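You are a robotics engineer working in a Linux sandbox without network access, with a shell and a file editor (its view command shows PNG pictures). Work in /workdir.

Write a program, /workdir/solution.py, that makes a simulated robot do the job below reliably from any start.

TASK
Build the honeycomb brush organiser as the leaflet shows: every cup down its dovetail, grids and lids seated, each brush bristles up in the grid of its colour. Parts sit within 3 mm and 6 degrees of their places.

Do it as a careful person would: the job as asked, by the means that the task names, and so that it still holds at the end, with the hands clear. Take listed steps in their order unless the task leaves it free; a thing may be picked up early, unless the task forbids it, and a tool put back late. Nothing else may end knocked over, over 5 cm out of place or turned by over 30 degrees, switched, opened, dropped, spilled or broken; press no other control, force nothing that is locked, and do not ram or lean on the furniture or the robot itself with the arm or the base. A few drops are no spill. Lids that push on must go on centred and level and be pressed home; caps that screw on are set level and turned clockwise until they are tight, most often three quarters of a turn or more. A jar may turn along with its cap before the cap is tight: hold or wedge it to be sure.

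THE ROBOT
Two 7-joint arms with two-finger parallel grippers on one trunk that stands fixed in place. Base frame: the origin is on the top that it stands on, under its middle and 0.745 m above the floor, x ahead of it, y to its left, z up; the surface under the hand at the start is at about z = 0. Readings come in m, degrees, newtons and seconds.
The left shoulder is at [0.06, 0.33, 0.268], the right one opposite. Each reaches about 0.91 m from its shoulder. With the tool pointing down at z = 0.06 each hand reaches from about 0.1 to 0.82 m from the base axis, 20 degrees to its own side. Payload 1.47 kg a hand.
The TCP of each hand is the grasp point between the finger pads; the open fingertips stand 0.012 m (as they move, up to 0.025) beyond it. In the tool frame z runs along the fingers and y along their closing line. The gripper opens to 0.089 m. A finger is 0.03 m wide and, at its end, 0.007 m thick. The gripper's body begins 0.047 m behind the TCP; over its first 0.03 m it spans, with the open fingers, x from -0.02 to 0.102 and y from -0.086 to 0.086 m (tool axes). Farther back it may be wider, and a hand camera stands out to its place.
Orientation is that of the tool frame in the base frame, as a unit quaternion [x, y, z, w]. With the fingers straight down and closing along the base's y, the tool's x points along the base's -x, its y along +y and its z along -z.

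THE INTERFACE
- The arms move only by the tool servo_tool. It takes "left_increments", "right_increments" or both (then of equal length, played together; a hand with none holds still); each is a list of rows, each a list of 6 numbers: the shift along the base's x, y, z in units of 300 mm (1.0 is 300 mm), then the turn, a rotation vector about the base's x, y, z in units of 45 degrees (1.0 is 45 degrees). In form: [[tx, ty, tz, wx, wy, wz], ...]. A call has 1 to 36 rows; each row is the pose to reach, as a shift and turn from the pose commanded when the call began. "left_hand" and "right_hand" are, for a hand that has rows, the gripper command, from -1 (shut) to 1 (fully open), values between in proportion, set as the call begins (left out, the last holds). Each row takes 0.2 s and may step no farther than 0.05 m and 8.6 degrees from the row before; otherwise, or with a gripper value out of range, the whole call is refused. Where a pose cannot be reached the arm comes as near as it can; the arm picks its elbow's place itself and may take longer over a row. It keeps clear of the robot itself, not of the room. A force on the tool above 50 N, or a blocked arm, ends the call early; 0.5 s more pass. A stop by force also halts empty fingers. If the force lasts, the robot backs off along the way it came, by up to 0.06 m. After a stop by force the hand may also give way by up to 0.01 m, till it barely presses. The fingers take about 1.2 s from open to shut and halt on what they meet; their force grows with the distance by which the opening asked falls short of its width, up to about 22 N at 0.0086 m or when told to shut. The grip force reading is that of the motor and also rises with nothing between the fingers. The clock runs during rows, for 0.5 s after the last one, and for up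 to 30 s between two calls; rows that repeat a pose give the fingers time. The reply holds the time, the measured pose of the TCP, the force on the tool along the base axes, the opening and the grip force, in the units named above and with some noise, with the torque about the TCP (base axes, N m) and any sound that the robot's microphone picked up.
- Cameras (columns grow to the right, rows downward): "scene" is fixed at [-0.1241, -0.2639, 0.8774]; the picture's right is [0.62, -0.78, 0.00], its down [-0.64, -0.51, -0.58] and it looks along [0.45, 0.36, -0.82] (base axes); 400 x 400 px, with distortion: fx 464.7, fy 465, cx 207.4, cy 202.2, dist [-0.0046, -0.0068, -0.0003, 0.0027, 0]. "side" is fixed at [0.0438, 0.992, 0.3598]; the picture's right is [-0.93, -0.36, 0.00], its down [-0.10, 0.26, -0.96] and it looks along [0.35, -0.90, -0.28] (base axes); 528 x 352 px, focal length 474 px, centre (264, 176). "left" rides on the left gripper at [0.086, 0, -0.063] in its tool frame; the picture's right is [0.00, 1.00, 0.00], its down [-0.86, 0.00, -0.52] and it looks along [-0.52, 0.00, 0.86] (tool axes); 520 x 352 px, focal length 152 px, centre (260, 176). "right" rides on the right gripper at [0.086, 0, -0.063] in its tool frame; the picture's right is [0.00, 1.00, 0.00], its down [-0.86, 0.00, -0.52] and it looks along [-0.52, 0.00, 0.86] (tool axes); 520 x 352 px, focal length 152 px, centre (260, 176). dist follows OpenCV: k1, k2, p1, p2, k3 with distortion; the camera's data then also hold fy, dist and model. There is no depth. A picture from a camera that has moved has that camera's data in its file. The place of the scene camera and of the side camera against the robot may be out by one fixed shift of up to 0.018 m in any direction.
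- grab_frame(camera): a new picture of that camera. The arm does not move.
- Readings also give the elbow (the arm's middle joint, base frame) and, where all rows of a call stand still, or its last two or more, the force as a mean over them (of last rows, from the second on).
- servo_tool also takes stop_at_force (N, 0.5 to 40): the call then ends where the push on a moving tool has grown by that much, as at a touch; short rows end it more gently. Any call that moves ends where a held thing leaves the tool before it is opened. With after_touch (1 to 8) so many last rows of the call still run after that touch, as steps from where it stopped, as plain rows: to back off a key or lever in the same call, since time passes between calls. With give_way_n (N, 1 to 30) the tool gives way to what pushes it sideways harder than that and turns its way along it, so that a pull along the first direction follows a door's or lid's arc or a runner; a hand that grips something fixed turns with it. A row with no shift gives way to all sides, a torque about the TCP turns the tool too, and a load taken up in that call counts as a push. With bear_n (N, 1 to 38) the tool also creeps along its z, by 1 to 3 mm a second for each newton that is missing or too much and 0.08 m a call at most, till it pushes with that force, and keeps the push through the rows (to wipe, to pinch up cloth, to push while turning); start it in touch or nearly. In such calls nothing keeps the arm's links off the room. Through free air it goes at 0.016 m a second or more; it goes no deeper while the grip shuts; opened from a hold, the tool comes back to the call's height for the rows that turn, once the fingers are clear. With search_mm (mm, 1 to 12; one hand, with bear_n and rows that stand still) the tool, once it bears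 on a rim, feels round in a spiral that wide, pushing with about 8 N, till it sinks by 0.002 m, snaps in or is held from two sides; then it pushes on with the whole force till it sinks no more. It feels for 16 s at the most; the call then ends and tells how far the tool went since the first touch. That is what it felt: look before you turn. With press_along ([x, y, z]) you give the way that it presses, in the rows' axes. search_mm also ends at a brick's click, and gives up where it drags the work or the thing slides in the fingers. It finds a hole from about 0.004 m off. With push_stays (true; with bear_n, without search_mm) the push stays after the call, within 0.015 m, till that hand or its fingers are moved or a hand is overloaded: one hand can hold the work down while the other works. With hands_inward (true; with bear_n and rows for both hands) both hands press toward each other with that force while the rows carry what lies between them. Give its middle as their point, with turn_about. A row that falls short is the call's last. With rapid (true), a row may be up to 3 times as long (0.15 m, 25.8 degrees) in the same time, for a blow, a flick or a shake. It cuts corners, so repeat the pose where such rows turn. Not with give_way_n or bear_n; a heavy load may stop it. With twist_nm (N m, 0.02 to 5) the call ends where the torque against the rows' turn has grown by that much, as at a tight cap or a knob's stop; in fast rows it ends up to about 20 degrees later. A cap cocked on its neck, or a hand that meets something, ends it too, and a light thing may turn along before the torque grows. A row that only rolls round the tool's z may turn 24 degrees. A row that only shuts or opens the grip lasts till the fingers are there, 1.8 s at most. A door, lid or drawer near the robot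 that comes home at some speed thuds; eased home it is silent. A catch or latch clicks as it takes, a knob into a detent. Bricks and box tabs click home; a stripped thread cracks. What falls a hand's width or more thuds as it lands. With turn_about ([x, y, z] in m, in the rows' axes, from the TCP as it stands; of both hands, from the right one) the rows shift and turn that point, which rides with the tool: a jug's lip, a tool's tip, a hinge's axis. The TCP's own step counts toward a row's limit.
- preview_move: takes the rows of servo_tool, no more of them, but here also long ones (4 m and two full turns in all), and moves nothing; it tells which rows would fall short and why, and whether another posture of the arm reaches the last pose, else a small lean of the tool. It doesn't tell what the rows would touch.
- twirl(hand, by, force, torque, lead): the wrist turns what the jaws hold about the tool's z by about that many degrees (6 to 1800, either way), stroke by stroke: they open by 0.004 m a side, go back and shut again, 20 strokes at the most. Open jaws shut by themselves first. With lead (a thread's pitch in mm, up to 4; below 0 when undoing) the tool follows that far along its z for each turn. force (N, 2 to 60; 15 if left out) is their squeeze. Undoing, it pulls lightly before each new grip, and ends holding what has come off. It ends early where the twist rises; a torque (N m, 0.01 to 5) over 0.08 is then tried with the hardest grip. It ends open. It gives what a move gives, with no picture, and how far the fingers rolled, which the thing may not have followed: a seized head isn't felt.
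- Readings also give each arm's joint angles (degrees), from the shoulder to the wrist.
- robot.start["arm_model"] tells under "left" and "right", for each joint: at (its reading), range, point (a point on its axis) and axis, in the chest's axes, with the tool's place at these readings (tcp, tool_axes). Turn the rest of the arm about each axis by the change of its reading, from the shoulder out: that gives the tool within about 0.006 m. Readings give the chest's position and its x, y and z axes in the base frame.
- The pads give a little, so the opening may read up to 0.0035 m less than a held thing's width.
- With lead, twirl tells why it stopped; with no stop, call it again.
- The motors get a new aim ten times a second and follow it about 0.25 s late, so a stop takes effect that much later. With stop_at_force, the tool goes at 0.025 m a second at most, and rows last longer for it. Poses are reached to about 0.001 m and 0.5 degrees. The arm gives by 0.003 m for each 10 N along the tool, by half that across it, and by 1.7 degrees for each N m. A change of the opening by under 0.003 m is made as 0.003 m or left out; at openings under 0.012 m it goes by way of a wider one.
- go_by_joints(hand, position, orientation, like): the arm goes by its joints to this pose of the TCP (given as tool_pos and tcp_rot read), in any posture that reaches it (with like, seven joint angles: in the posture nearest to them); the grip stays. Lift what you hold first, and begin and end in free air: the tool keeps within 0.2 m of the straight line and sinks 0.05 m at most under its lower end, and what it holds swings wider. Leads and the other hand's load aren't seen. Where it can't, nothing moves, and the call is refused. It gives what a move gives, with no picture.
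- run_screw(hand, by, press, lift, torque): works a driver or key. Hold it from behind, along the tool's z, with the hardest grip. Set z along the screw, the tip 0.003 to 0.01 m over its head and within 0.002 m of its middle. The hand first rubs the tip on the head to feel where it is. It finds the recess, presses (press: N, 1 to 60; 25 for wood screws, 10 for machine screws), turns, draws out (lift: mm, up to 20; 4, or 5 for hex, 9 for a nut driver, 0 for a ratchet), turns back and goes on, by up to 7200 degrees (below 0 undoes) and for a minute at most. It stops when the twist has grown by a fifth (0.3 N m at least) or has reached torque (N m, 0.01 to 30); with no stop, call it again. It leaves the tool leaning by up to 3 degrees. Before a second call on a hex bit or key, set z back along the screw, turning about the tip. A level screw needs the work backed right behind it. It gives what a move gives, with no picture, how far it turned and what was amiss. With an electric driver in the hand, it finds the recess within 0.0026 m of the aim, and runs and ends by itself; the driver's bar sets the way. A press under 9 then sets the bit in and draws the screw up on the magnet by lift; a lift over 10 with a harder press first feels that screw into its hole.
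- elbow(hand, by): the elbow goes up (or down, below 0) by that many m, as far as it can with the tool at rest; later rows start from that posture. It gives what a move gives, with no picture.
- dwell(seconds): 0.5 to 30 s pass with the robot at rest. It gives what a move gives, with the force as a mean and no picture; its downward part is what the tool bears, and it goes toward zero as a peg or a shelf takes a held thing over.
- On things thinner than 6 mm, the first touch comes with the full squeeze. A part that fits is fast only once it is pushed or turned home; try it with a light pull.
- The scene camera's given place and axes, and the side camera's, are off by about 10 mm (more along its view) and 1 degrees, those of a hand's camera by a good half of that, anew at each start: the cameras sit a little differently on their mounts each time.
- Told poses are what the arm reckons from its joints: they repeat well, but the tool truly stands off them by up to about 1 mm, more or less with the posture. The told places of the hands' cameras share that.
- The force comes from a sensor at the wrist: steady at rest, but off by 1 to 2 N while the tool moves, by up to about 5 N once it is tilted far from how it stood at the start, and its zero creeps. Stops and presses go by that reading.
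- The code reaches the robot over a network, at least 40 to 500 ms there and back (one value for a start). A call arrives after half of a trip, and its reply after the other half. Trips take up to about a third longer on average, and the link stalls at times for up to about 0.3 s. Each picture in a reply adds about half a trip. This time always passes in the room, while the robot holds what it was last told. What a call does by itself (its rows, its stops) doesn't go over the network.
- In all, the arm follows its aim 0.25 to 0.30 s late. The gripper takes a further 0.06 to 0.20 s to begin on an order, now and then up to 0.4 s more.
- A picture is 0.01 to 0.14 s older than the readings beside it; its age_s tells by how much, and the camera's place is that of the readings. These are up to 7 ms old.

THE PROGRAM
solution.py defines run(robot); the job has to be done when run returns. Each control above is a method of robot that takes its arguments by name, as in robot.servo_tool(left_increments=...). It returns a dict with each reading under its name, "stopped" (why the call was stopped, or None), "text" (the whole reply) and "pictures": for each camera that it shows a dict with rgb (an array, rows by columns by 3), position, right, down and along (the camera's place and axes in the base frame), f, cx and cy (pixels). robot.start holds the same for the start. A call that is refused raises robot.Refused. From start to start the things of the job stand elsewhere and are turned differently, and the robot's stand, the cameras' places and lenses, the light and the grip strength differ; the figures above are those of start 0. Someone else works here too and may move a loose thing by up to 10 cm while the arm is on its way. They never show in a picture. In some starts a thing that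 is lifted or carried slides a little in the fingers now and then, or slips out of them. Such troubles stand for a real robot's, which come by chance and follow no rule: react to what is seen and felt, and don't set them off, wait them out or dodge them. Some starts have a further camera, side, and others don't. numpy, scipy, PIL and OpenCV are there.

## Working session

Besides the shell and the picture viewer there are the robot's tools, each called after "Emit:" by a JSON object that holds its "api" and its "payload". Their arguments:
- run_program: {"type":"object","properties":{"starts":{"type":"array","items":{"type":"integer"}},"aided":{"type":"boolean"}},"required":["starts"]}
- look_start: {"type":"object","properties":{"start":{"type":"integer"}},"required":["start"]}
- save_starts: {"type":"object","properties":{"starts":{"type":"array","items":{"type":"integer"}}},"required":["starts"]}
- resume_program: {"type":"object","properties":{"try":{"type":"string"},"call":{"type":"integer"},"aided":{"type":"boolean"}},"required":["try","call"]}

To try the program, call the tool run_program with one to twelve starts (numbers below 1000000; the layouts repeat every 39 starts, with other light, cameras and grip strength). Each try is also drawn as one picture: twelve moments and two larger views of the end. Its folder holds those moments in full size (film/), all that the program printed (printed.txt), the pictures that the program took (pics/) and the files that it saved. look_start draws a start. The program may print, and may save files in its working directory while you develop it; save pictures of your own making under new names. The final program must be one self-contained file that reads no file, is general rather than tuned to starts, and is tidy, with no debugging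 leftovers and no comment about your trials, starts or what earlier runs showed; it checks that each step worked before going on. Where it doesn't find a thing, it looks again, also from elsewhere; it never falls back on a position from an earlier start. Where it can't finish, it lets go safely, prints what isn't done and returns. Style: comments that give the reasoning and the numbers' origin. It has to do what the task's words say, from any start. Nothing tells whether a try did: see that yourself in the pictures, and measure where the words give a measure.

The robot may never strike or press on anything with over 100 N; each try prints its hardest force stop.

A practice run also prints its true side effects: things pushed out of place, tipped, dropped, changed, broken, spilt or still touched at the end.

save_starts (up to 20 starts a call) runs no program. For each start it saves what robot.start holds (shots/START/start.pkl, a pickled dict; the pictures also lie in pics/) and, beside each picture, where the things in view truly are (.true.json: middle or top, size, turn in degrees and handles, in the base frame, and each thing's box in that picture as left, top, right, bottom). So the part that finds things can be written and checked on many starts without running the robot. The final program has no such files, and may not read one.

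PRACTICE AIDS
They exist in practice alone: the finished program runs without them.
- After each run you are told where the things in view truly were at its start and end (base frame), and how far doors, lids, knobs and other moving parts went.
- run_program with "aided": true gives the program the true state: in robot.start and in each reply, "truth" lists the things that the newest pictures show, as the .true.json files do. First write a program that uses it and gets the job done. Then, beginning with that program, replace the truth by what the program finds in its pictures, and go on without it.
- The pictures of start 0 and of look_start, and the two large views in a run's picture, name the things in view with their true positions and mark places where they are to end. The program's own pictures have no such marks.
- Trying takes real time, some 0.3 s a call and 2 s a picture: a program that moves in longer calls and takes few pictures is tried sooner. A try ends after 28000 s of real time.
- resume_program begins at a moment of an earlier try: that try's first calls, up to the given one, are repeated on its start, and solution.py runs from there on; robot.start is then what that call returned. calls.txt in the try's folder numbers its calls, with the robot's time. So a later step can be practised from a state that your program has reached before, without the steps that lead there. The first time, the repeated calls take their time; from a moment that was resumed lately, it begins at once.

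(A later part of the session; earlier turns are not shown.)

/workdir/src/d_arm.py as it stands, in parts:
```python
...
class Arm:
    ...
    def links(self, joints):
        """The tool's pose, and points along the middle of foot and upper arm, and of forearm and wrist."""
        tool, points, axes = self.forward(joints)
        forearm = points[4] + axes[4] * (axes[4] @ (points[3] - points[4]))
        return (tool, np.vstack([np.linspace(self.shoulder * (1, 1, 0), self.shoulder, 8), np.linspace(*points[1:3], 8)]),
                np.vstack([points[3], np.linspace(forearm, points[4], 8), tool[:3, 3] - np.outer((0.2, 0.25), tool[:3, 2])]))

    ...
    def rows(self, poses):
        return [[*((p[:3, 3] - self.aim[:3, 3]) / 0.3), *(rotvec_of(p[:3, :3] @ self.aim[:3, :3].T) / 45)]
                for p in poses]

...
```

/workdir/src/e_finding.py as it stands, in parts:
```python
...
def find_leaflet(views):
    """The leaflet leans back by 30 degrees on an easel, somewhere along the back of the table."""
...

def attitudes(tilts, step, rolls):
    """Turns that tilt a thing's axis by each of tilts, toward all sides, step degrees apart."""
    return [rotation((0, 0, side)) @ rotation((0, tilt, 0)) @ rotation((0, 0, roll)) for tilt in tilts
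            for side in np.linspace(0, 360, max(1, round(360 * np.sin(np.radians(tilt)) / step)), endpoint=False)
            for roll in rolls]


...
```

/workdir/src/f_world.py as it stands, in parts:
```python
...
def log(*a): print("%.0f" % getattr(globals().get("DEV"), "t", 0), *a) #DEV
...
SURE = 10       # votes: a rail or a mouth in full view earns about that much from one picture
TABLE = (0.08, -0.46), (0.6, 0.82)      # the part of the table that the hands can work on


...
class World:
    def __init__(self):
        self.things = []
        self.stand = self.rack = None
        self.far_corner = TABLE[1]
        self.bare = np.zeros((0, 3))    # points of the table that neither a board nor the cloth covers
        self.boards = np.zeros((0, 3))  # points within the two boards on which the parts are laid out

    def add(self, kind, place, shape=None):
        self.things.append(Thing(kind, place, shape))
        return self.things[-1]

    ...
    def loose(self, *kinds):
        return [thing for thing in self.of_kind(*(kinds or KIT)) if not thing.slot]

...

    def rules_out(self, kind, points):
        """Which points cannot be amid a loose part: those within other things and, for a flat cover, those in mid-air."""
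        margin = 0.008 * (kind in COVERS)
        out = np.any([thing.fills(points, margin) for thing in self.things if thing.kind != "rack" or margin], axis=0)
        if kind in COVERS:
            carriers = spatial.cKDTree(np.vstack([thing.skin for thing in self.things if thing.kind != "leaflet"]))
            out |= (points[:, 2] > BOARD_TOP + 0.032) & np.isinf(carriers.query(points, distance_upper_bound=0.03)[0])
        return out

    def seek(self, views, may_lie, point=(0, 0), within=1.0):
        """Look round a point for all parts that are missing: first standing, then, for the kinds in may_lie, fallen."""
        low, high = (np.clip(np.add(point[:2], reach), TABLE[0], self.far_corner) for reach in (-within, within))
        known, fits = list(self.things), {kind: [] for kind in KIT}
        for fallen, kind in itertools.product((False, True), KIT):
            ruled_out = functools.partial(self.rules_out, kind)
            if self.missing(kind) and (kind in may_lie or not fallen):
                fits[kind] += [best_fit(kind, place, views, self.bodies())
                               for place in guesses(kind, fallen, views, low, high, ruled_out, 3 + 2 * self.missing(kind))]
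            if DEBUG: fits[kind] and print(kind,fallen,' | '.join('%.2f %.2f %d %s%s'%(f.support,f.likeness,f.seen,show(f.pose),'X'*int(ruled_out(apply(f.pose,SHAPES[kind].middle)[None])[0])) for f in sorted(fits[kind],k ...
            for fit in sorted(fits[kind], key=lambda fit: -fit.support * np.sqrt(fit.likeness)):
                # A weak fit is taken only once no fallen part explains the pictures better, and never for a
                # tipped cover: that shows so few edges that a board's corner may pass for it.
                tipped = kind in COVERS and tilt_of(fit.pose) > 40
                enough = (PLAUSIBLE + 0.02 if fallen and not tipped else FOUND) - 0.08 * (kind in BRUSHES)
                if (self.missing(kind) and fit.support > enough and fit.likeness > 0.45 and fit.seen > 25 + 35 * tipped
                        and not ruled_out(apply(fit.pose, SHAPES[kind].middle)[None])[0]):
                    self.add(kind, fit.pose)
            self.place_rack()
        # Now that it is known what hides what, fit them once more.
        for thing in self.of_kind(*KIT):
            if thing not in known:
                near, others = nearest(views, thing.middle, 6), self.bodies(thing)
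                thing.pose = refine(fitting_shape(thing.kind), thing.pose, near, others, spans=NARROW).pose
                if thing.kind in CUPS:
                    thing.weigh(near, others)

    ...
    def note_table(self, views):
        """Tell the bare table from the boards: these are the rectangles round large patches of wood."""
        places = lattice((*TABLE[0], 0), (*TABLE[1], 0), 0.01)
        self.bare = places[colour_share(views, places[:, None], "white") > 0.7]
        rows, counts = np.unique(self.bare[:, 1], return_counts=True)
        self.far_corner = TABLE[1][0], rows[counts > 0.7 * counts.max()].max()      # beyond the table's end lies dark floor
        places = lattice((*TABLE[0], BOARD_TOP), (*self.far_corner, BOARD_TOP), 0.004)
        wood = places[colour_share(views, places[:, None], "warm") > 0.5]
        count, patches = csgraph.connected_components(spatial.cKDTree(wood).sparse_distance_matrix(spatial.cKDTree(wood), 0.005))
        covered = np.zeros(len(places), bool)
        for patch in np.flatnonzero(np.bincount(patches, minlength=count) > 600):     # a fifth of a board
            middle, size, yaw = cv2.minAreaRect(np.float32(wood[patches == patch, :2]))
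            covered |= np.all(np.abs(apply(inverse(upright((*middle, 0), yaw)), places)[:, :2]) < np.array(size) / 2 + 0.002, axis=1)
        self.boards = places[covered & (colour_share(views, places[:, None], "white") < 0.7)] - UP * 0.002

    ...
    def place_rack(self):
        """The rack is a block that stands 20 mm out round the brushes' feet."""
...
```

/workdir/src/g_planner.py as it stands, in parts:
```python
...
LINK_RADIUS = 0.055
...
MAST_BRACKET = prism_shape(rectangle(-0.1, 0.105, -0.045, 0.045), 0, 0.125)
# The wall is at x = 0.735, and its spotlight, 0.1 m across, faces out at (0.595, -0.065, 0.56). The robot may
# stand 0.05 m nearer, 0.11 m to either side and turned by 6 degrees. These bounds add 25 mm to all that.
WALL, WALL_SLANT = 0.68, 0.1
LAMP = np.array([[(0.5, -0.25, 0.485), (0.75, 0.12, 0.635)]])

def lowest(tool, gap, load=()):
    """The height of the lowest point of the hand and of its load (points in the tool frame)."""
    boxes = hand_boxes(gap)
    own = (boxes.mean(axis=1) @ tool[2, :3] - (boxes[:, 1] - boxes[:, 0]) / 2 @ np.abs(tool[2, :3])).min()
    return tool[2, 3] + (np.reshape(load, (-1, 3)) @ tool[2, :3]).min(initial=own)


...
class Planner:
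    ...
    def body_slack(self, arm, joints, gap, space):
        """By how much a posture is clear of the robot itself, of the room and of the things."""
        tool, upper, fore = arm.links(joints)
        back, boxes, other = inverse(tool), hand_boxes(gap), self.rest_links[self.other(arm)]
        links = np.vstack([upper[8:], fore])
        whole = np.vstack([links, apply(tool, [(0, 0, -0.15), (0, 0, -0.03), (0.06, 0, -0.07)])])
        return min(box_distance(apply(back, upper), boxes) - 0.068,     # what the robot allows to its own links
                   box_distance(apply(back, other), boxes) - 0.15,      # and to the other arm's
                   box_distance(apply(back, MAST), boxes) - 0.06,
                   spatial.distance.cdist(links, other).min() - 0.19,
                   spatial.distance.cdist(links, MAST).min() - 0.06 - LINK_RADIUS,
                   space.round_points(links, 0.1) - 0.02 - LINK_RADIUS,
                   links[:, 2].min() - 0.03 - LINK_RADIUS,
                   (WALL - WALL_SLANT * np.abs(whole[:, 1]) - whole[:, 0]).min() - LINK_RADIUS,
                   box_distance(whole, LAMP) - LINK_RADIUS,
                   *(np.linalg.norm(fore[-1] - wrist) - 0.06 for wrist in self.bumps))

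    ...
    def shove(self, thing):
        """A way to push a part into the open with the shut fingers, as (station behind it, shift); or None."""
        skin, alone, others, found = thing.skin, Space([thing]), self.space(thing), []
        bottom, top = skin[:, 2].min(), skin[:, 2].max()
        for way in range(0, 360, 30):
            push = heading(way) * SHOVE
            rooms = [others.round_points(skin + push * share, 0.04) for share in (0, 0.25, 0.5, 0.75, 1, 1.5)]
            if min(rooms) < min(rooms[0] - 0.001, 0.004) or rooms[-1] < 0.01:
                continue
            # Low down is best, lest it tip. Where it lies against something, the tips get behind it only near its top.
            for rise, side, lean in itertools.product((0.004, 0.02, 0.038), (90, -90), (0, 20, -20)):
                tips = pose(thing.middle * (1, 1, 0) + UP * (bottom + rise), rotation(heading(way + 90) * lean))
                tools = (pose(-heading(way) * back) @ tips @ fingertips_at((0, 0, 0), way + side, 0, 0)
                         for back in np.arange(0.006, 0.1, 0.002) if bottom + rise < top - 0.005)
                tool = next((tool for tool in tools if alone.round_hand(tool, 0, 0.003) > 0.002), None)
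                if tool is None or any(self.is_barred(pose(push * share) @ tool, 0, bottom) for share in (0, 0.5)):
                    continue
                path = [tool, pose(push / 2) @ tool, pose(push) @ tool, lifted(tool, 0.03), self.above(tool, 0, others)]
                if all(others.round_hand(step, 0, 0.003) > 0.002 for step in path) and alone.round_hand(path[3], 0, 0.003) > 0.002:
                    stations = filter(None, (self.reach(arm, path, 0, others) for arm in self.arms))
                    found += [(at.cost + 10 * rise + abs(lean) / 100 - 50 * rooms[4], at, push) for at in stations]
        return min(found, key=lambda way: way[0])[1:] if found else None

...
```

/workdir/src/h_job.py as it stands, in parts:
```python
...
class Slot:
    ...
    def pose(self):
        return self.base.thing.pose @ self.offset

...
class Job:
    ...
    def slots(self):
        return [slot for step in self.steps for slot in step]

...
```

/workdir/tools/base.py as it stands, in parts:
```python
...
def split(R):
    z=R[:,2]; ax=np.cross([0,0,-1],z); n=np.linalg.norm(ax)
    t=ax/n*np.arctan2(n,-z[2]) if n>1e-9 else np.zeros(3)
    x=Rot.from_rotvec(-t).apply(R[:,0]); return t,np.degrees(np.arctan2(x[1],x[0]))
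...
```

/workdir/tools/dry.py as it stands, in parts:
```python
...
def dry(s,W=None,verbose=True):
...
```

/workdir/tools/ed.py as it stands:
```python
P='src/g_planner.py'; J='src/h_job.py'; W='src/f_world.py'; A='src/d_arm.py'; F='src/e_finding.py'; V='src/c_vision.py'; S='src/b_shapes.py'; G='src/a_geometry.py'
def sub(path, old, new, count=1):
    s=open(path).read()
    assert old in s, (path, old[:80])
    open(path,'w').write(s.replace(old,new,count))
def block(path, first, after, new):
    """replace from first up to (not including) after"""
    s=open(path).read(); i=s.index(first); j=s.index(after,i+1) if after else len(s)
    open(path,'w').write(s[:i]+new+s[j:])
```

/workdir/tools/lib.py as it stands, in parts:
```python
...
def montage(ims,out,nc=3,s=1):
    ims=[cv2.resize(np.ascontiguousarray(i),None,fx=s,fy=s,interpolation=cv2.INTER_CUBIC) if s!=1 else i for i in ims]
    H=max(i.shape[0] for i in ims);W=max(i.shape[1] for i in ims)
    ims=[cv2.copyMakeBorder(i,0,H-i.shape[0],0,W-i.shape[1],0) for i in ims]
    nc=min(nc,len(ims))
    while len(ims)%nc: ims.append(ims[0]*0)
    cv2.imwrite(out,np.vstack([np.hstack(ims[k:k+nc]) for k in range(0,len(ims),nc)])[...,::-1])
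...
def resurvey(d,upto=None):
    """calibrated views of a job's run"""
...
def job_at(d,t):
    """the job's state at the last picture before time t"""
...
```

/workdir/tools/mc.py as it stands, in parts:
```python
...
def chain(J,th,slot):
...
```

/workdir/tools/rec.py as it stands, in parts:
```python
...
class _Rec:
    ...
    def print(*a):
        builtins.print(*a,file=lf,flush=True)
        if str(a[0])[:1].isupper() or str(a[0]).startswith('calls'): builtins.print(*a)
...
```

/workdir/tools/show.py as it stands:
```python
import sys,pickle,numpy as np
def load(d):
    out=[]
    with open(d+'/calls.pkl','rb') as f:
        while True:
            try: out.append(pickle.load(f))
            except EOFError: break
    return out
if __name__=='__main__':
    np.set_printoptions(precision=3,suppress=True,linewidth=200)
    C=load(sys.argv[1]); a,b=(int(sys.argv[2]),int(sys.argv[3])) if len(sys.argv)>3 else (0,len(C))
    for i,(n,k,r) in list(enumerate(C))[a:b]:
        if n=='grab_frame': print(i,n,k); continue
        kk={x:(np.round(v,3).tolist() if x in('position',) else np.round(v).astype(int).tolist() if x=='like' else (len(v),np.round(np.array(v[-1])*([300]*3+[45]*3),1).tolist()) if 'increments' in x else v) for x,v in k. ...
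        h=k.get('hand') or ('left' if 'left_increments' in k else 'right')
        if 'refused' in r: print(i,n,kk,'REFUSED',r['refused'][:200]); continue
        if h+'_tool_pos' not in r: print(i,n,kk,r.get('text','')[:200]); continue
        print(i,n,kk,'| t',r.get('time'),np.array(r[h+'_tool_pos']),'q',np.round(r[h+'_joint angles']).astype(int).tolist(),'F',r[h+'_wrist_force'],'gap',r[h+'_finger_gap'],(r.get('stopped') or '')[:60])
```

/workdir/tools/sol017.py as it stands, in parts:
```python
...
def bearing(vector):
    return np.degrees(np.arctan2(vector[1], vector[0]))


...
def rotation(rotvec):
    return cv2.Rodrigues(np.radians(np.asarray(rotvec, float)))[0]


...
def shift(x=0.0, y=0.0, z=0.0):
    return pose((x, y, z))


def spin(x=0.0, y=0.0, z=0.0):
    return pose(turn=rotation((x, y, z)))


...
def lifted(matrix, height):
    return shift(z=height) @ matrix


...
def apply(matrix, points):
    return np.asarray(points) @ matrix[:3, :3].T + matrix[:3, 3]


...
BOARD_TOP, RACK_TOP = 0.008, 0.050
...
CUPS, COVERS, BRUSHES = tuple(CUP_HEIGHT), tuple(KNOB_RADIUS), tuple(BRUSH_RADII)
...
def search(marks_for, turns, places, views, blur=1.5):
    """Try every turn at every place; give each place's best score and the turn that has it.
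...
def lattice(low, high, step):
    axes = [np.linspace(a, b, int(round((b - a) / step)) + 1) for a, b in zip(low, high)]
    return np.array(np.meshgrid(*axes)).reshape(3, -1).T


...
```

```bash
cd /workdir && cp -r src src_bak_029 && ./py - <<'EOF'
from ed import *
sub(F,'''def attitudes(tilts, step, rolls):''','''def find_wall(views):
    """The wall's x, from the table's back edge on either side of the leaflet; or None."""
    marks, found = np.array([(0, y, 0, 0, 1, 0, 1) for y in np.arange(-0.1, 0.1, 0.004)]), []
    for y in (-0.25, 0.57):
        places = lattice((0.62, y, 0), (0.84, y, 0), 0.004)
        scores, _ = search(lambda view, turn: marks, [rotation((0, 0, yaw)) for yaw in range(-6, 7, 2)], places, views)
        if scores.max() > 0.25:     # the wood's grain and soft shadows score less
            found.append(places[scores.argmax(), 0])
    return min(found, default=None)


def attitudes(tilts, step, rolls):''')
sub(W,'''TABLE = (0.08, -0.46), (0.6, 0.82)      # the part of the table that the hands can work on
''','''TABLE = (0.08, -0.46), (0.6, 0.82)      # the part of the table that the hands work on
NEAREST_WALL = 0.68                     # the table is too deep for the wall to be nearer
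''')
sub(W,'''        self.far_corner = TABLE[1]
''','''        self.wall, self.table_end = NEAREST_WALL, TABLE[1][1]
''')
sub(W,'''        low, high = (np.clip(np.add(point[:2], reach), TABLE[0], self.far_corner) for reach in (-within, within))
''','''        corner = self.wall - 0.03, self.table_end
        low, high = (np.clip(np.add(point[:2], reach), TABLE[0], corner) for reach in (-within, within))
''')
sub(W,'''        """Tell the bare table from the boards: these are the rectangles round large patches of wood."""
''','''        """Find the table's bounds, and tell its bare top from the boards: the rectangles round large patches of wood."""
        self.wall = find_wall(views) or NEAREST_WALL
''')
sub(W,'''        self.far_corner = TABLE[1][0], rows[counts > 0.7 * counts.max()].max()      # beyond the table's end lies dark floor
        places = lattice((*TABLE[0], BOARD_TOP), (*self.far_corner, BOARD_TOP), 0.004)
''','''        self.table_end = rows[counts > 0.7 * counts.max()].max()    # beyond it lies dark floor
        places = lattice((*TABLE[0], BOARD_TOP), (TABLE[1][0], self.table_end, BOARD_TOP), 0.004)
''')
sub(P,'''# The wall is at x = 0.735, and its spotlight, 0.1 m across, faces out at (0.595, -0.065, 0.56). The robot may
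# stand 0.05 m nearer, 0.11 m to either side and turned by 6 degrees. These bounds add 25 mm to all that.
WALL, WALL_SLANT = 0.68, 0.1
''','''# A spotlight, 0.1 m across, stands out from the wall to (0.595, -0.065, 0.56). This box leaves 25 mm round it,
# also with the robot 0.05 m nearer to the wall and 0.11 m to either side.
''')
sub(P,'''                   (WALL - WALL_SLANT * np.abs(whole[:, 1]) - whole[:, 0]).min() - LINK_RADIUS,
''','''                   self.world.wall - 0.02 - max(links[:, 0].max() + LINK_RADIUS, -lowest(spin(y=90) @ tool, gap)),
''')
EOF
grep -rn "far_corner\|WALL" src tools | grep -v "^tools/__" ; cat tools/mc.py; cat tools/dry.py tools/dryall.sh
```

```text
src/f_world.py:14:NEAREST_WALL = 0.68                     # the table is too deep for the wall to be nearer
src/f_world.py:62:        self.wall, self.table_end = NEAREST_WALL, TABLE[1][1]
src/f_world.py:163:        self.wall = find_wall(views) or NEAREST_WALL
from lib import *
import time,re
# Monte Carlo: can a dropped part be brought to its slot?  mc.py seed count kinds
def fallen_pose(rng,kind):
    if kind in CUPS:
        r=rng.random()
        if r<.1: R=rotation((180,0,0))
        else: R=rotation((0,90,0))@rotation((0,0,rng.choice([60,120,180,240,300])))
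    elif kind in COVERS:
        r=rng.random()
        R=np.eye(3) if r<.4 else rotation((0,141,0))@rotation((0,0,60*rng.integers(6))) if r<.9 else rotation((0,72,0))@rotation((0,0,60*rng.integers(6)))
    else: R=rotation((0,88.5,0))
    return rotation((0,0,rng.uniform(0,360)))@R
def drop(rng,J,th):
    W=J.world; sp=J.planner.space(th); S=W.stand.pose[:3,3]; lf=W.of_kind('leaflet')[0]
    def put(xy,R):
        P=pose((*xy,0),R)@shift(*-th.shape.middle); return lifted(P,-apply(P,th.shape.skin)[:,2].min())
    def free(P):
        sk=apply(P,th.shape.skin); c=apply(P,th.shape.middle)
        return sp.round_points(sk,.01)>.002 and not W_is_taken(sk) and .1<c[0]<.6 and np.hypot(*(sk-S).T[:2]).min()>.091 and np.hypot(c[0]-.06,abs(c[1])-.33)>.12
    def W_is_taken(p): return any(t.fills(p).any() for t in W.things if t is not th and t.kind!='rack') or (W.rack and (np.abs(apply(inverse(W.rack.pose),p)[:,:2])<np.abs(W.rack.shape.skin[:,:2]).max(0)).all(1).any())
    while True:
        xy=(th.middle+(S-th.middle)*rng.random())[:2]+rng.normal(0,.06,2); R=fallen_pose(rng,th.kind)
        if not free(put(xy,R)): continue
        tag='free'
        if rng.random()<.7:
            d=unit(np.cross(R[:,2],UP)+1e-6)[:2]*rng.choice([-1,1])*.001
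            for k in range(120):
                if not free(put(xy+d,R)): tag='touch'; break
                xy=xy+d
            if tag=='touch' and lf.fills(apply(put(xy+d*8,R),th.shape.skin)).any() and lies(pose(turn=R)):
                tag='leaflet'; a=bearing(lf.pose[:3,1])+rng.normal(0,5)+180*rng.integers(2); R=rotation((0,0,a-bearing(R[:,2])))@R
                for k in range(60):
                    if not free(put(xy,R)): xy=xy-(.001,0)
                while free(put(xy+(.001,0),R)): xy=xy+(.001,0)
                if not free(put(xy,R)): continue
        return put(xy,R),tag
def chain(J,th,slot):
    out=[]
    for k in range(5):
        way=J.planner.transfer([th],slot.targets(),J.busy)
        if way: return out+['in%s%.1f'%(way[2].arm.name[0],way[1].cost)],True
        way=J.way_to_rest(th,slot)
        push=not way and J.planner.shove(th)
        if push:
            th.pose=pose(push[1]*.9)@th.pose; out.append('shove%.0f'%bearing(push[1])); continue
        if not way: return out+['NONE'],False
        th.pose=way[4].tool@inverse(way[1].tool); th.rested.append(th.pose); out.append('%s%.1f>t%.0f'%(way[2].arm.name[0],way[1].cost,tilt_of(th.pose)))
    return out+['LOOP'],False
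CACHE={}
def case(seed,kinds):
    rng=np.random.default_rng(seed)
    d=rng.choice(['runs/022_start%d'%s for s in (9,22,16,32,33,21)]+['runs/021_start%d'%s for s in (5,11,14,36)])
    picks=[m for l in open(d+'/printed.txt') for m in [re.match(r'(\d+) PICK ([a-z ]+) \((\S+) (\S+) (\S+) .* to \((\S+) (\S+) (\S+) y\S+ t0\)',l)] if m and m[2] in kinds and float(m[8])>.011]
    m=picks[rng.integers(len(picks))]; J=job_at(d,int(m[1])+.6)
    if J.busy.held: J.world.things.remove(J.busy.held); J.busy.held=None
    if d not in CACHE:
        C,A,V,stand=resurvey(d); J.world.note_table([v for v in V if v.t<80]); CACHE[d]=J.world.bare,J.world.boards
    J.world.bare,J.world.boards=CACHE[d]; J.world.missing=lambda k:0; J.busy=J.arms[0]
    slots=[s for s in J.slots() if s.kind==m[2] and s.base.thing and not s.thing]
    if not slots or not J.world.loose(m[2]): return None
    slot=min(slots,key=lambda s:np.linalg.norm(s.pose[:2,3]-[float(m[6]),float(m[7])]))
    th=min(J.world.loose(m[2]),key=lambda t:np.linalg.norm(t.pose[:2,3]-[float(m[3]),float(m[4])]))
    th.pose,tag=drop(rng,J,th)
    return J,th,slot,tag,d
if __name__=='__main__':
    kinds={'c':CUPS,'l':COVERS,'b':BRUSHES}[sys.argv[3]]
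    for seed in (map(int,sys.argv[1].split(',')) if ',' in sys.argv[1] else range(int(sys.argv[1]),int(sys.argv[1])+int(sys.argv[2]))):
        c=case(seed,kinds)
        if not c: continue
        J,th,slot,tag,d=c; s=show(th.pose); t0=time.process_time(); out,ok=chain(J,th,slot)
        print(seed,'ok' if ok else 'FAIL',d[-7:],th.kind,tag,s,' '.join(out),'cpu %.0f'%(time.process_time()-t0),flush=True)
from lib import *
import time
def world_from_truth(s):
    T={}
    for f in glob.glob(f'shots/{s}/pics/*.true.json'):
        for t in json.load(open(f))['things']: T[(t['name'],tuple(t['centre']))]=t
    W=World()
    for t in T.values():
        k=kind_of(t); c=np.array(t['centre'])
        if k=='stand': W.stand=W.add(k,like_turn(upright(c*[1,1,0],t['yaw']),spin(z=-90))); continue
        P=upright(c,t['yaw']+(180 if k in CUPS else 0))@shift(-.003 if k in CUPS else 0,0,-SHAPES[k].middle[2])
        if t['tilt']>40: P[2,3]=0
        W.add(k,P)
    W.place_rack(); W.missing=lambda k:0
    xs=[apply(t.pose,t.shape.skin)[:,0].max() for t in W.things]
    W.add('leaflet',pose((max(.5,max(xs)+.005),.22,0),rotation((0,30,0))))
    return W
def dry(s,W=None,verbose=True):
    st=pickle.load(open(f'shots/{s}/start.pkl','rb')); J=Job(Fake(st)); 
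    J.world=W=W or world_from_truth(s); P=J.planner; P.world=W
    for a in J.arms: a.joints=P.rests[a].joints; a.tool=P.rests[a].tool
    busy=J.arms[0]; steps=leaflet_steps(W.stand); t0=time.process_time(); out=[]; travel=0
    def go(a,goal,near):
        nonlocal travel
        q=a.solve(goal,near); r=a.allows(q) and P.route(a,goal,q)
        if not r: out.append('NOROUTE(%s %s->%s)'%(a.allows(q),a.joints.round().tolist(),None if q is None else q.round().tolist())); globals()['LAST']=(P,a,goal,q,a.joints.copy(),a.tool.copy(),a.held,a.grasp); os.environ.get('STOP') and 1/0
        else:
            travel+=sum(np.abs(x-y).max() for x,y in zip([a.joints]+r,r))
            if len(r)>1: out.append('[%d]'%len(r))
        a.joints,a.tool=q,goal
    for sl in (sl for st in steps for sl in P.order(st)):
        parts=W.loose(sl.kind)
        if not parts:
            parts=[W.add(sl.kind,upright((.35,.75,0) if sl.kind in CUPS else (.22,-.08,.008) if sl.kind in COVERS else (.3,-.3,.008),17*s))]
        way=P.transfer(parts,sl.targets(),busy)
        if not way:
            out.append('NOPLAN '+sl.kind); th=parts[0]; th.pose=sl.pose; sl.seat(th); continue
        th,g,a,k,b=way; arm=a.arm
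        if arm is not busy: go(busy,P.rests[busy].tool,P.rests[busy].joints); busy=arm
        arm.gap=g.opening
        go(arm,P.above(lifted(a.tool@shift(z=-g.stand_off),.04),g.opening,P.space()),a.joints)
        arm.held,arm.grasp=th,g; arm.gap=g.width
        arm.tool=P.above(a.tool,g.width,P.space(th),load_of(th,g)); arm.joints=arm.solve(arm.tool,a.joints)
        go(arm,P.above(b.tool,g.width,P.space(th),load_of(th,g)),b.joints)
        arm.held=None; th.pose=sl.pose; sl.seat(th)
        arm.tool=P.above(b.tool@shift(z=-g.stand_off),g.width,P.space()); arm.joints=arm.solve(arm.tool,b.joints)
        out.append('%s%s:%.1f/%.1f/%.1f%s%s'%(sl.kind[:2],arm.name[0].upper(),g.cost,a.cost,b.cost,'F'*int(abs(a.joints[4])>100),'f'*int(abs(b.joints[4])>100))+('^' if k and sl.kind in CUPS else ''))
    print(s,'cpu %.0f travel %.0fs'%(time.process_time()-t0,travel/45),' '.join(out),flush=True)
if __name__=='__main__':
    for s in map(int,sys.argv[1:]): dry(s)
cd /workdir
(./py tools/dry.py 0 1 2 3 4 5 6 7 8 9 10 11 12 13 14 15 16 17 18 19 > /tmp/d1.txt 2>&1 &  ./py tools/dry.py 20 21 22 23 24 25 26 27 28 29 30 31 32 33 34 35 36 37 38 > /tmp/d2.txt 2>&1; wait); cat /tmp/d1.txt /tmp/d2.txt | awk '{s=$1" "$3" "$5; n=0; for(i=6;i<=NF;i++){ if($i ~ /NO|F|f/ || $i ~ /:[1-9]/) {s=s" "$i; n++}}; if(n) print s}' | cut -c1-200
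```

```bash
cd /workdir && ./py - <<'EOF'
from ed import *
sub('tools/lib.py','''    W.place_rack()
    return J''','''    W.place_rack(); W.wall=0.744
    return J''')
sub('tools/dry.py','''    W.place_rack(); W.missing=lambda k:0''','''    W.place_rack(); W.missing=lambda k:0; W.wall=0.694 if s==26 else 0.744''')
EOF
cat > /tmp/map.py <<'EOF'
from mc import *
d='runs/029_start61'
C,A,V,stand=resurvey(d); J0=job_at(d,480); J0.world.note_table([v for v in V if v.t<75]); print('wall',J0.world.wall,'end',J0.world.table_end)
def fresh():
    J=job_at(d,480); J.world.bare,J.world.boards,J.world.wall=J0.world.bare,J0.world.boards,J0.world.wall; J.world.missing=lambda k:0
    th=J.world.loose('low')[0]; slot=[s for s in J.slots() if s.kind=='low' and not s.thing][0]
    return J,th,slot
if sys.argv[1]=='0':
    J,th,slot=fresh(); print('actual',chain(J,th,slot),flush=True)
rng=np.random.default_rng(int(sys.argv[1]))
pts=[(x,y) for y in (0.72,0.6,0.48) for x in (0.7,0.62,0.5,0.3,0.16,0.08,0.0)]+[(x,y) for y in (0.2,0.05,-0.15) for x in (0.16,0.08,0.0)]+[(x,y) for y in (-0.1,-0.25,-0.42) for x in (0.7,0.6)]
for x,y in pts[int(sys.argv[1])::2]:
    J,th,slot=fresh()
    R=rotation((0,0,rng.uniform(0,360)))@rotation((0,90,0))@rotation((0,0,rng.choice([60,120,180,240,300])))
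    P=pose((x,y,0),R)@shift(*-th.shape.middle); th.pose=lifted(P,-apply(P,th.shape.skin)[:,2].min())
    t0=time.process_time(); out,ok=chain(J,th,slot)
    print((x,y),'axis %.0f'%bearing(R[:,2]),'ok' if ok else 'FAIL',' '.join(out),'cpu %.0f'%(time.process_time()-t0),flush=True)
EOF
(./py /tmp/map.py 0 > /tmp/m0.txt 2>&1 & ./py /tmp/map.py 1 > /tmp/m1.txt 2>&1; wait); cat /tmp/m0.txt /tmp/m1.txt
```

```text
wall 0.744 end 0.8
actual (['l1.3>t0', 'inl0.3'], True)
(0.7, 0.72) axis -131 FAIL shove0 NONE cpu 40
(0.5, 0.72) axis 15 ok l1.3>t90 l1.3>t0 inl0.3 cpu 27
(0.16, 0.72) axis 6 ok l1.0>t0 inl0.3 cpu 4
(0.0, 0.72) axis -31 ok l1.0>t0 inl0.3 cpu 5
(0.62, 0.6) axis -142 ok l2.6>t0 inl0.3 cpu 5
(0.3, 0.6) axis -164 ok l3.0>t0 inl0.3 cpu 5
(0.08, 0.6) axis -23 ok l1.3>t0 inl0.3 cpu 4
(0.7, 0.48) axis 1 ok l1.9>t90 l1.0>t0 inl0.3 cpu 19
(0.5, 0.48) axis -51 ok l1.3>t90 l1.3>t0 inl0.3 cpu 29
(0.16, 0.48) axis -97 ok l1.6>t90 l1.0>t0 inl0.3 cpu 25
(0.0, 0.48) axis 63 ok l1.0>t0 inl0.3 cpu 5
(0.08, 0.2) axis -165 ok l2.6>t0 inl0.3 cpu 5
(0.16, 0.05) axis 108 ok l1.3>t0 inl0.3 cpu 6
(0.0, 0.05) axis 10 FAIL NONE cpu 20
(0.08, -0.15) axis 45 ok r1.0>t0 inl0.8 cpu 6
(0.7, -0.1) axis -127 FAIL shove0 NONE cpu 42
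(0.7, -0.25) axis -138 FAIL shove30 NONE cpu 46
(0.7, -0.42) axis -1 ok r1.6>t90 l3.0>t0 inl0.3 cpu 27
wall 0.744 end 0.8
(0.62, 0.72) axis -176 ok l2.3>t0 inl0.3 cpu 5
(0.3, 0.72) axis 52 ok l1.0>t0 inl0.3 cpu 4
(0.08, 0.72) axis -18 ok l1.3>t0 inl0.3 cpu 4
(0.7, 0.6) axis 152 ok l1.3>t0 inl0.3 cpu 4
(0.5, 0.6) axis -62 ok l3.0>t0 inl0.3 cpu 4
(0.16, 0.6) axis -162 ok l2.3>t0 inl0.3 cpu 5
(0.0, 0.6) axis 10 ok l1.0>t0 inl0.3 cpu 5
(0.62, 0.48) axis -166 ok l1.3>t0 inl0.3 cpu 5
(0.3, 0.48) axis 119 ok l2.3>t0 inl0.3 cpu 5
(0.08, 0.48) axis 109 ok l1.3>t0 inl0.3 cpu 4
(0.16, 0.2) axis 163 ok l1.6>t90 l1.0>t0 inl0.3 cpu 25
(0.0, 0.2) axis 145 ok l3.5>t90 l1.0>t0 inl0.3 cpu 20
(0.08, 0.05) axis 73 FAIL NONE cpu 17
(0.16, -0.15) axis -90 ok l1.9>t90 l1.3>t0 inl0.3 cpu 28
(0.0, -0.15) axis 101 ok r1.3>t90 l1.3>t0 inl0.3 cpu 24
(0.6, -0.1) axis -7 ok r1.6>t90 l1.3>t0 inl0.3 cpu 27
(0.6, -0.25) axis -14 ok r1.0>t90 l1.0>t0 inl0.3 cpu 28
(0.6, -0.42) axis -165 ok r2.3>t0 inl0.3 cpu 5
```

```bash
cd /workdir && cat tools/est.py; sed -n 112,215p src/e_finding.py; cat tools/rec.py
```

```text
from lib import *
# est.py DIR t... : estimates of built things against truth at these times, and overlay
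d=sys.argv[1]; C,A,V,stand=resurvey(d); ims=[]
for t in map(float,sys.argv[2:]):
    v=min(V,key=lambda v:abs(v.t-t)); r=C[v.n][2]; s=r['snap']; out=[]
    for k,p,b in s['things']:
        c=[x for x in r.get('truth') or () if kind_of(x)==k]
        if not b or not c: continue
        m=apply(p,(.0031 if k in CUPS else 0,0,SHAPES[k].middle[2])); x=min(c,key=lambda x:np.linalg.norm(m-x['centre']))
        e=(x['centre']-m)*1000
        if np.linalg.norm(e)<30: out.append('%s(%.1f %.1f %.1f y%.0f t%d)'%(k[:8],*e,wrap(x['yaw']-yaw_of(p)-180*(k in CUPS),60),x['tilt']))
    print('%.0f'%v.t,'true-est',' '.join(out))
    items=[(SHAPES[k],p) for k,p,b in s['things'] if k!='leaflet']
    if s['held']: items.append((SHAPES[s['held']],v.tool@inverse(s['grasp'])))
    ims.append(draw(v,items,3)[150:750,480:1080])
montage(ims,'v/a.png',2)
        height = CUP_HEIGHT[kind]
        if fallen:
            ball = UP * height / 2 + 0.015 * np.vstack([np.eye(3), -np.eye(3)])
            return [(height / 2, np.arange(0.026, 0.058, 0.004), attitudes((30, 45, 60, 75, 90), 10, (0, 30)), {colour: ball})]
        return [(height, height + np.array([0.001, BOARD_TOP - 0.001, PLATE_TOP]), standing, paint)]
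    if not fallen:
        return [(LID_TOP, np.arange(0.012, 0.025, 0.004), standing, paint)]
    # A fallen cover may lie on the organiser, stand on edge, or rest on its knob and an edge of its plate.
    paint, rolls = {"warm": [UP * 0.019], colour: 0.4 * paint[colour]}, range(0, 60, 15)
    return [(LID_TOP, np.arange(0.012, 0.125, 0.004), attitudes((0, 15, 30, 50), 16, rolls), paint),
            (LID_TOP, np.arange(0.024, 0.038, 0.004), attitudes((70, 90), 16, rolls), paint),
            (0, 0.025 + np.array([0, BOARD_TOP]), attitudes([141], 9, [0]), {colour: paint[colour] * (1, 1, 0)})]


def colour_share(views, points, colour):
    """How much of points (places by points by 3) has the colour, over the views that show them."""
    agree, total = 0.0, 0.05
    for view in views:
        votes, near = view.colour_votes(points, colour), view.nearness(points[:, 0])
        agree, total = agree + (votes > 0).mean(axis=1) * near, total + (votes != 0).mean(axis=1) * near
    return agree / total


def likeness(kind, place, views, others):
    """How well the worst of a part's colours shows where it should; 1 if none of it is in sight."""
    shares = []
    for colour, points in SHAPES[kind].paint.items():
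        if colour != "warm" or tilt_of(place) < 110:    # a cover on its back hides its knob
            colour = "warm" if colour == "copper" and lies(place) else colour   # seen square on, a ferrule glints
            points = apply(place, points)
            votes = np.concatenate([view.colour_votes(points, colour)[view.shows(points, others)] for view in views])
            shares.append(((votes > 0).sum() + 0.5) / ((votes != 0).sum() + 0.5))
    return min(shares)


def fitting_shape(kind):
    """Loose cups are fitted without their rail, whose side is judged afterwards."""
    return PLAIN_CUPS.get(kind, SHAPES[kind])


def guesses(kind, fallen, *search_terms):
    """Rough poses at which the pictures suggest a part of this kind."""
    if kind in BRUSHES:
        return brush_guesses(kind, fallen, *search_terms)
    return [place for way in ways_to_rest(kind, fallen) for place in body_guesses(kind, fallen, way, *search_terms)]


def body_guesses(kind, fallen, way, views, low, high, ruled_out, most):
    """The likeliest poses of a cup or cover that rests in one way, between the corners low and high."""
    shape, (anchor, heights, turns, paint) = fitting_shape(kind), way
    step = 0.004 if fallen and kind in CUPS else 0.003
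    cells = {}
    for height in heights:
        places = lattice((*low, height), (*high, height), step)
        for colour, points in paint.items():
            places = places[colour_share(views, places[:, None] + points - UP * anchor, colour) > 0.45]
        for place in places[~ruled_out(places)]:
            cells.setdefault(tuple(place // 0.07), []).append(place)
    found = []
    # Which edges are in sight, and where an outline runs, is worked out once for each cell of places.
    for places in map(np.array, cells.values()):
        middle = places.mean(axis=0)

        def marks_for(view, turn):
            eye = turn.T @ (view.camera[:3, 3] - middle) + UP * anchor
            marks = shape.edges(eye)
            marks = marks[np.abs(marks[:, 2] - anchor) < (0.03 if kind in CUPS and not fallen else 0.07)]
            return marks[~shape.hides(eye, marks[:, :3])] - (0, 0, anchor, 0, 0, 0, 0)

        scores, best = search(marks_for, turns, places, nearest(views, middle, 4))
        found += [(scores[k], *places[k], best[k]) for k in peaks(scores, places, 0.012, 3)]
    found = np.array(found).reshape(-1, 5)
    return [pose(found[k, 1:4], turns[int(found[k, 4])]) @ shift(z=-anchor)
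            for k in peaks(found[:, 0], found[:, 1:4], 0.012, most)]


def brush_guesses(kind, fallen, views, low, high, ruled_out, most):
    """The same for a brush: a straight rod of the handle's colour that runs into a ferrule."""
    anchor, colour = 0.085, COLOUR[kind]
    axes = np.array([turn[:, 2] for turn in attitudes(range(0, 101, 5) if fallen else [0], 5, [0])])
    found = [np.zeros((0, 7))]
    for height in np.arange(0.005, 0.13, 0.003) if fallen else [anchor + BOARD_TOP]:
        places = lattice((*low, height), (*high, height), 0.003 if fallen else 0.002)
        places = places[colour_share(views, places[:, None], colour) > (0.6 if fallen else 0.4)]
        places = places[~ruled_out(places)]
        above_table = axes[np.minimum(height - axes[:, 2] * anchor, height + axes[:, 2] * 0.07) > -0.002]
        for some in np.array_split(places, len(places) * len(above_table) // 30000 + 1):
            rods = np.hstack([np.repeat(some, len(above_table), axis=0), np.tile(above_table, (len(some), 1))])
            for along, shade in ((-0.02, colour), (0.018, colour), (np.mean(FERRULE) - anchor, "warm")):
                rods = rods[colour_share(views, (rods[:, :3] + along * rods[:, 3:])[:, None], shade) > 0.4]
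            score, total = np.zeros(len(rods)), np.full(len(rods), 2.0)
            for view in views if len(rods) else ():
                aside = np.cross(rods[:, 3:], rods[:, :3] - view.camera[:3, 3])
                aside *= HANDLE / np.linalg.norm(aside, axis=1, keepdims=True)
                marks = np.stack([np.column_stack([along * rods[:, 3:] + side * aside, rods[:, 3:], np.ones(len(rods))])
                                  for along in np.linspace(-0.03, 0.05, 8) for side in (-1, 1)], axis=1)
                agreement, weight = sweep(view, marks, rods[:, :3], 1.0)
                score, total = score + agreement * view.nearness(rods[:, :3]), total + weight * view.nearness(rods[:, :3])
            found.append(np.column_stack([score / total, rods]))
    found = np.vstack(found)
    return [pose(found[k, 1:4], turn_onto(UP, found[k, 4:])) @ shift(z=-anchor)
            for k in peaks(found[:, 0], found[:, 1:4], 0.012, most)]




# ---- development only: record every call ----
import pickle as _pk, time as _tm, traceback as _tb
_NAMES={'tall':'tall','medium':'medium','low':'low','lid':'lid','black brush grid':'black grid','purple brush grid':'purple grid','black eye':'black brush','purple cheek':'purple brush','stand':'stand'}
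def _kind(t): return ([v for k,v in _NAMES.items() if k in t['name']]+[None])[0]
def _centre(kind,place): return apply(place,(.0031 if kind in CUPS else 0,0,SHAPES[kind].middle[2]))
class _Rec:
    def __init__(s,robot):
        s._r=robot; s.start=robot.start; s.Refused=robot.Refused; s.f=open('calls.pkl','wb'); s.n=0; s.t=0; s.truth=None; s.last={}; s.views=[]
        _pk.dump(('start',{},dict(robot.start,pictures={c:dict(p) for c,p in robot.start['pictures'].items()})),s.f)
    def truly(s,thing):
        c=[t for t in s.truth or () if _kind(t)==thing.kind]
        if not c: return ''
        m=_centre(thing.kind,thing.pose); t=min(c,key=lambda t:np.linalg.norm(m-t['centre']))
        e=JOB.busy.tool[:3,:3].T@(np.array(t['centre'])-m)*1000
        return 'TRUE(%.1f %.1f %.1f t%d/%.1f)'%(*e,t['tilt'],tilt_of(thing.pose))
    def __getattr__(s,name):
        def call(**k):
            try: r=getattr(s._r,name)(**k)
            except s.Refused as e:
                _pk.dump((name,k,{'refused':str(e)}),s.f); s.f.flush(); print('   REFUSED',name,str(e)[:300]); raise
            s.n+=1; s.t=r.get('time',s.t); s.truth=r.get('truth',s.truth); extra={}
            if name=='grab_frame':
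                a=[a for a in JOB.arms if a.name==k['camera']][0]
                extra['snap']=dict(held=a.held and a.held.kind,grasp=a.held and a.grasp.tool.copy(),taken=a.held and a.grasp.taken.copy(),err=a.camera_error.copy(),
                    things=[(t.kind,t.pose.copy(),bool(t.slot)) for t in JOB.world.things if t is not a.held and t.kind!='rack'])
                if s.truth: s.views=s.views[-3:]+[s.truth]
            _pk.dump((name,k,dict(r,pictures={c:dict(p) for c,p in (r.get('pictures') or {}).items()},**extra)),s.f); s.f.flush()
            if r.get('stopped') and 'as much as was asked' not in r['stopped']: print('   STOP',s.n,name,r['stopped'][:200])
            for l in r.get('text','').split('\n'):
                if 'sound' in l or 'heard' in l or 'thud' in l: print('   SOUND',s.n,l[:200])
            return r
        return call
    def verdict(s):
        T={(t['name'],tuple(t['centre'])):t for tr in s.views for t in tr}.values()
        st=[t for t in T if _kind(t)=='stand']
        if not st or not JOB.world.stand: return
        P=like_turn(upright(np.array(st[-1]['centre'])*(1,1,0),st[-1]['yaw']),JOB.world.stand.pose); out=[]
        def nominal(slot): return P if slot.base is None else nominal(slot.base)@slot.offset
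        for slot in JOB.slots():
            N=nominal(slot); m=_centre(slot.kind,N); c=[t for t in T if _kind(t)==slot.kind]
            if not c: out.append(slot.kind+'?'); continue
            t=min(c,key=lambda t:np.linalg.norm(m-t['centre'])); e=(t['centre']-m)*1000
            dy=0 if slot.kind in BRUSHES else wrap(t['yaw']-yaw_of(N)-180*(slot.kind in CUPS),slot.period)
            out.append('%s %.1f,%.0f t%d y%.0f'%(''.join(w[0] for w in slot.kind.split()) if ' ' in slot.kind else slot.kind[:2],np.hypot(*e[:2]),e[2],t['tilt'],dy))
        print('VERDICT',' | '.join(out))
_run=run
def run(robot):
    t=_tm.time(); c=_tm.process_time(); rec=_Rec(robot)
    global DEV, print; DEV=rec
    import builtins; lf=open('log.txt','w')
    def print(*a):
        builtins.print(*a,file=lf,flush=True)
        if str(a[0])[:1].isupper() or str(a[0]).startswith('calls'): builtins.print(*a)
    try: _run(rec); rec.verdict()
    except SystemError: print('DEV ABORT')
    except Exception: print('CRASH',_tb.format_exc())
    finally: print('calls',rec.n,'sim',rec.t,'real',round(_tm.time()-t),'cpu',round(_tm.process_time()-c))
```

```bash
cd /workdir && ./py - <<'EOF'
from ed import *
sub(W,'''        corner = self.wall - 0.03, self.table_end
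        low, high = (np.clip(np.add(point[:2], reach), TABLE[0], corner) for reach in (-within, within))
''','''        corners = (0, TABLE[0][1]), (self.wall - 0.03, self.table_end)      # a dropped part may roll far
        low, high = (np.clip(np.add(point[:2], reach), *corners) for reach in (-within, within))
''')
sub(W,'''    def rules_out(self, kind, points):''','''    def astray(self, point):
        """How far a point is outside that part of the table which the hands work on, or too near to its end."""
        return np.linalg.norm(point[:2] - np.clip(point[:2], TABLE[0], (TABLE[1][0], self.table_end - 0.08)))

    def rules_out(self, kind, points):''')
sub(P,'''            if min(rooms) < min(rooms[0] - 0.001, 0.004) or rooms[-1] < 0.01:
                continue
''','''            if (min(rooms) < min(rooms[0] - 0.001, 0.004) or rooms[-1] < 0.01
                    or self.world.astray(thing.middle + push) > self.world.astray(thing.middle)):
                continue
''')
EOF
cat > /tmp/reseek.py <<'EOF'
from lib import *
import re,time
seen=set(); L=[]
for d in sorted(glob.glob('runs/02[0-9]_*'))[::-1]:
    if not os.path.exists(d+'/calls.pkl') or '028' in d or '026_' in d: continue
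    s=int(d.split('start')[1])
    if s not in seen: seen.add(s); L.append(d)
for d in L[int(sys.argv[1])::2][:int(sys.argv[2])]:
    C,A,V,stand=resurvey(d)
    txt=open(d+('/log.txt' if os.path.exists(d+'/log.txt') else '/printed.txt')).read()
    t=[int(m) for m in re.findall(r'^(\d+) calibrated right',txt,re.M)][0]
    V=[v for v in V if v.t<=t+1]; t0=time.process_time()
    W=World(); W.stand=W.add('stand',stand); W.add('leaflet',find_leaflet(V).pose); W.note_table(V); W.seek(V,CUPS+COVERS)
    old=[(m[0].strip(),np.array(m[1:4],float)) for m in re.findall(r'([a-z ]+)\((\S+) (\S+) (\S+) y',re.search(r' world (.*)',txt)[1])]
    new=[(th.kind,th.pose[:3,3]) for th in W.things]
    def only(a,b): return [(k,p.round(3).tolist()) for k,p in a if k!='rack' and not any(k==k2 and np.linalg.norm(p-p2)<.004 for k2,p2 in b)]
    print(d,'wall %.3f end %.2f'%(W.wall,W.table_end),len(new),'lost',only(old,new),'extra',only(new,old),'cpu %.0f'%(time.process_time()-t0),flush=True)
EOF
(timeout 560 ./py /tmp/reseek.py 0 30 > /tmp/m0.txt 2>&1 & timeout 560 ./py /tmp/reseek.py 1 30 > /tmp/m1.txt 2>&1; wait); cat /tmp/m0.txt /tmp/m1.txt
```

```text
runs/029_start65 wall 0.696 end 0.71 21 lost [] extra [] cpu 35
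runs/029_start61 wall 0.744 end 0.80 21 lost [] extra [] cpu 62
runs/029_start53 wall 0.744 end 0.80 21 lost [] extra [] cpu 50
runs/029_start49 wall 0.744 end 0.82 21 lost [] extra [] cpu 57
runs/029_start43 wall 0.744 end 0.81 20 lost [] extra [] cpu 52
runs/027_start38 wall 0.744 end 0.76 21 lost [] extra [('purple brush', [0.403, -0.205, 0.009])] cpu 35
runs/027_start35 wall 0.740 end 0.81 21 lost [] extra [] cpu 36
runs/027_start30 wall 0.744 end 0.81 21 lost [('purple brush', [0.367, -0.11, 0.01])] extra [('purple brush', [0.364, -0.113, 0.01])] cpu 49
runs/027_start28 wall 0.744 end 0.81 21 lost [] extra [] cpu 35
runs/027_start26 wall 0.692 end 0.81 21 lost [] extra [] cpu 36
runs/027_start23 wall 0.744 end 0.81 20 lost [] extra [] cpu 36
runs/029_start64 wall 0.744 end 0.81 18 lost [] extra [] cpu 54
runs/029_start56 wall 0.744 end 0.80 20 lost [('purple grid', [0.3, -0.132, 0.009])] extra [] cpu 49
runs/029_start50 wall 0.744 end 0.82 20 lost [('black brush', [0.408, -0.06, 0.009]), ('purple brush', [0.407, -0.104, 0.005])] extra [('purple brush', [0.408, -0.098, 0.009])] cpu 50
runs/029_start48 wall 0.744 end 0.77 20 lost [] extra [] cpu 50
runs/029_start104 wall 0.692 end 0.71 21 lost [] extra [] cpu 33
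runs/027_start37 wall 0.744 end 0.82 21 lost [] extra [] cpu 36
runs/027_start31 wall 0.744 end 0.76 21 lost [] extra [] cpu 34
runs/027_start29 wall 0.744 end 0.81 21 lost [] extra [] cpu 49
runs/027_start27 wall 0.744 end 0.81 21 lost [] extra [] cpu 37
runs/027_start24 wall 0.744 end 0.82 21 lost [] extra [] cpu 37
runs/025_start20 wall 0.744 end 0.81 17 lost [] extra [] cpu 34
runs/025_start18 wall 0.740 end 0.80 21 lost [] extra [] cpu 35
```

```bash
cd /workdir && cat > /tmp/bare.py <<'EOF'
from lib import *
import re,time
seen=set(); ims=[]
for d in sorted(glob.glob('runs/02[0-9]_*'))[::-1]:
    if not os.path.exists(d+'/calls.pkl') or '028' in d or '026_' in d: continue
    s=int(d.split('start')[1])
    if s in seen: continue
    seen.add(s)
    C,A,V,stand=resurvey(d)
    txt=open(d+('/log.txt' if os.path.exists(d+'/log.txt') else '/printed.txt')).read()
    t=[int(m) for m in re.findall(r'^(\d+) calibrated right',txt,re.M)][0]
    V=[v for v in V if v.t<=t+1]
    W=World(); W.note_table(V)
    im=np.zeros((150,70,3),np.uint8)
    for p in W.bare: im[int(round((0.9-p[1])*100)),int(round(p[0]*100))]=255
    for p in W.boards: im[int(round((0.9-p[1])*100)),int(round(p[0]*100))]=(200,140,60)
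    im[int(round((0.9-W.table_end)*100)),:8]=(255,0,0)
    im=cv2.resize(im,None,fx=2,fy=2,interpolation=cv2.INTER_NEAREST); cv2.putText(im,str(s),(60,14),0,.5,(0,255,0))
    ims.append(im)
montage(ims,'/tmp/m.png',11)
EOF
./py /tmp/bare.py
```

```text
(no output)
```

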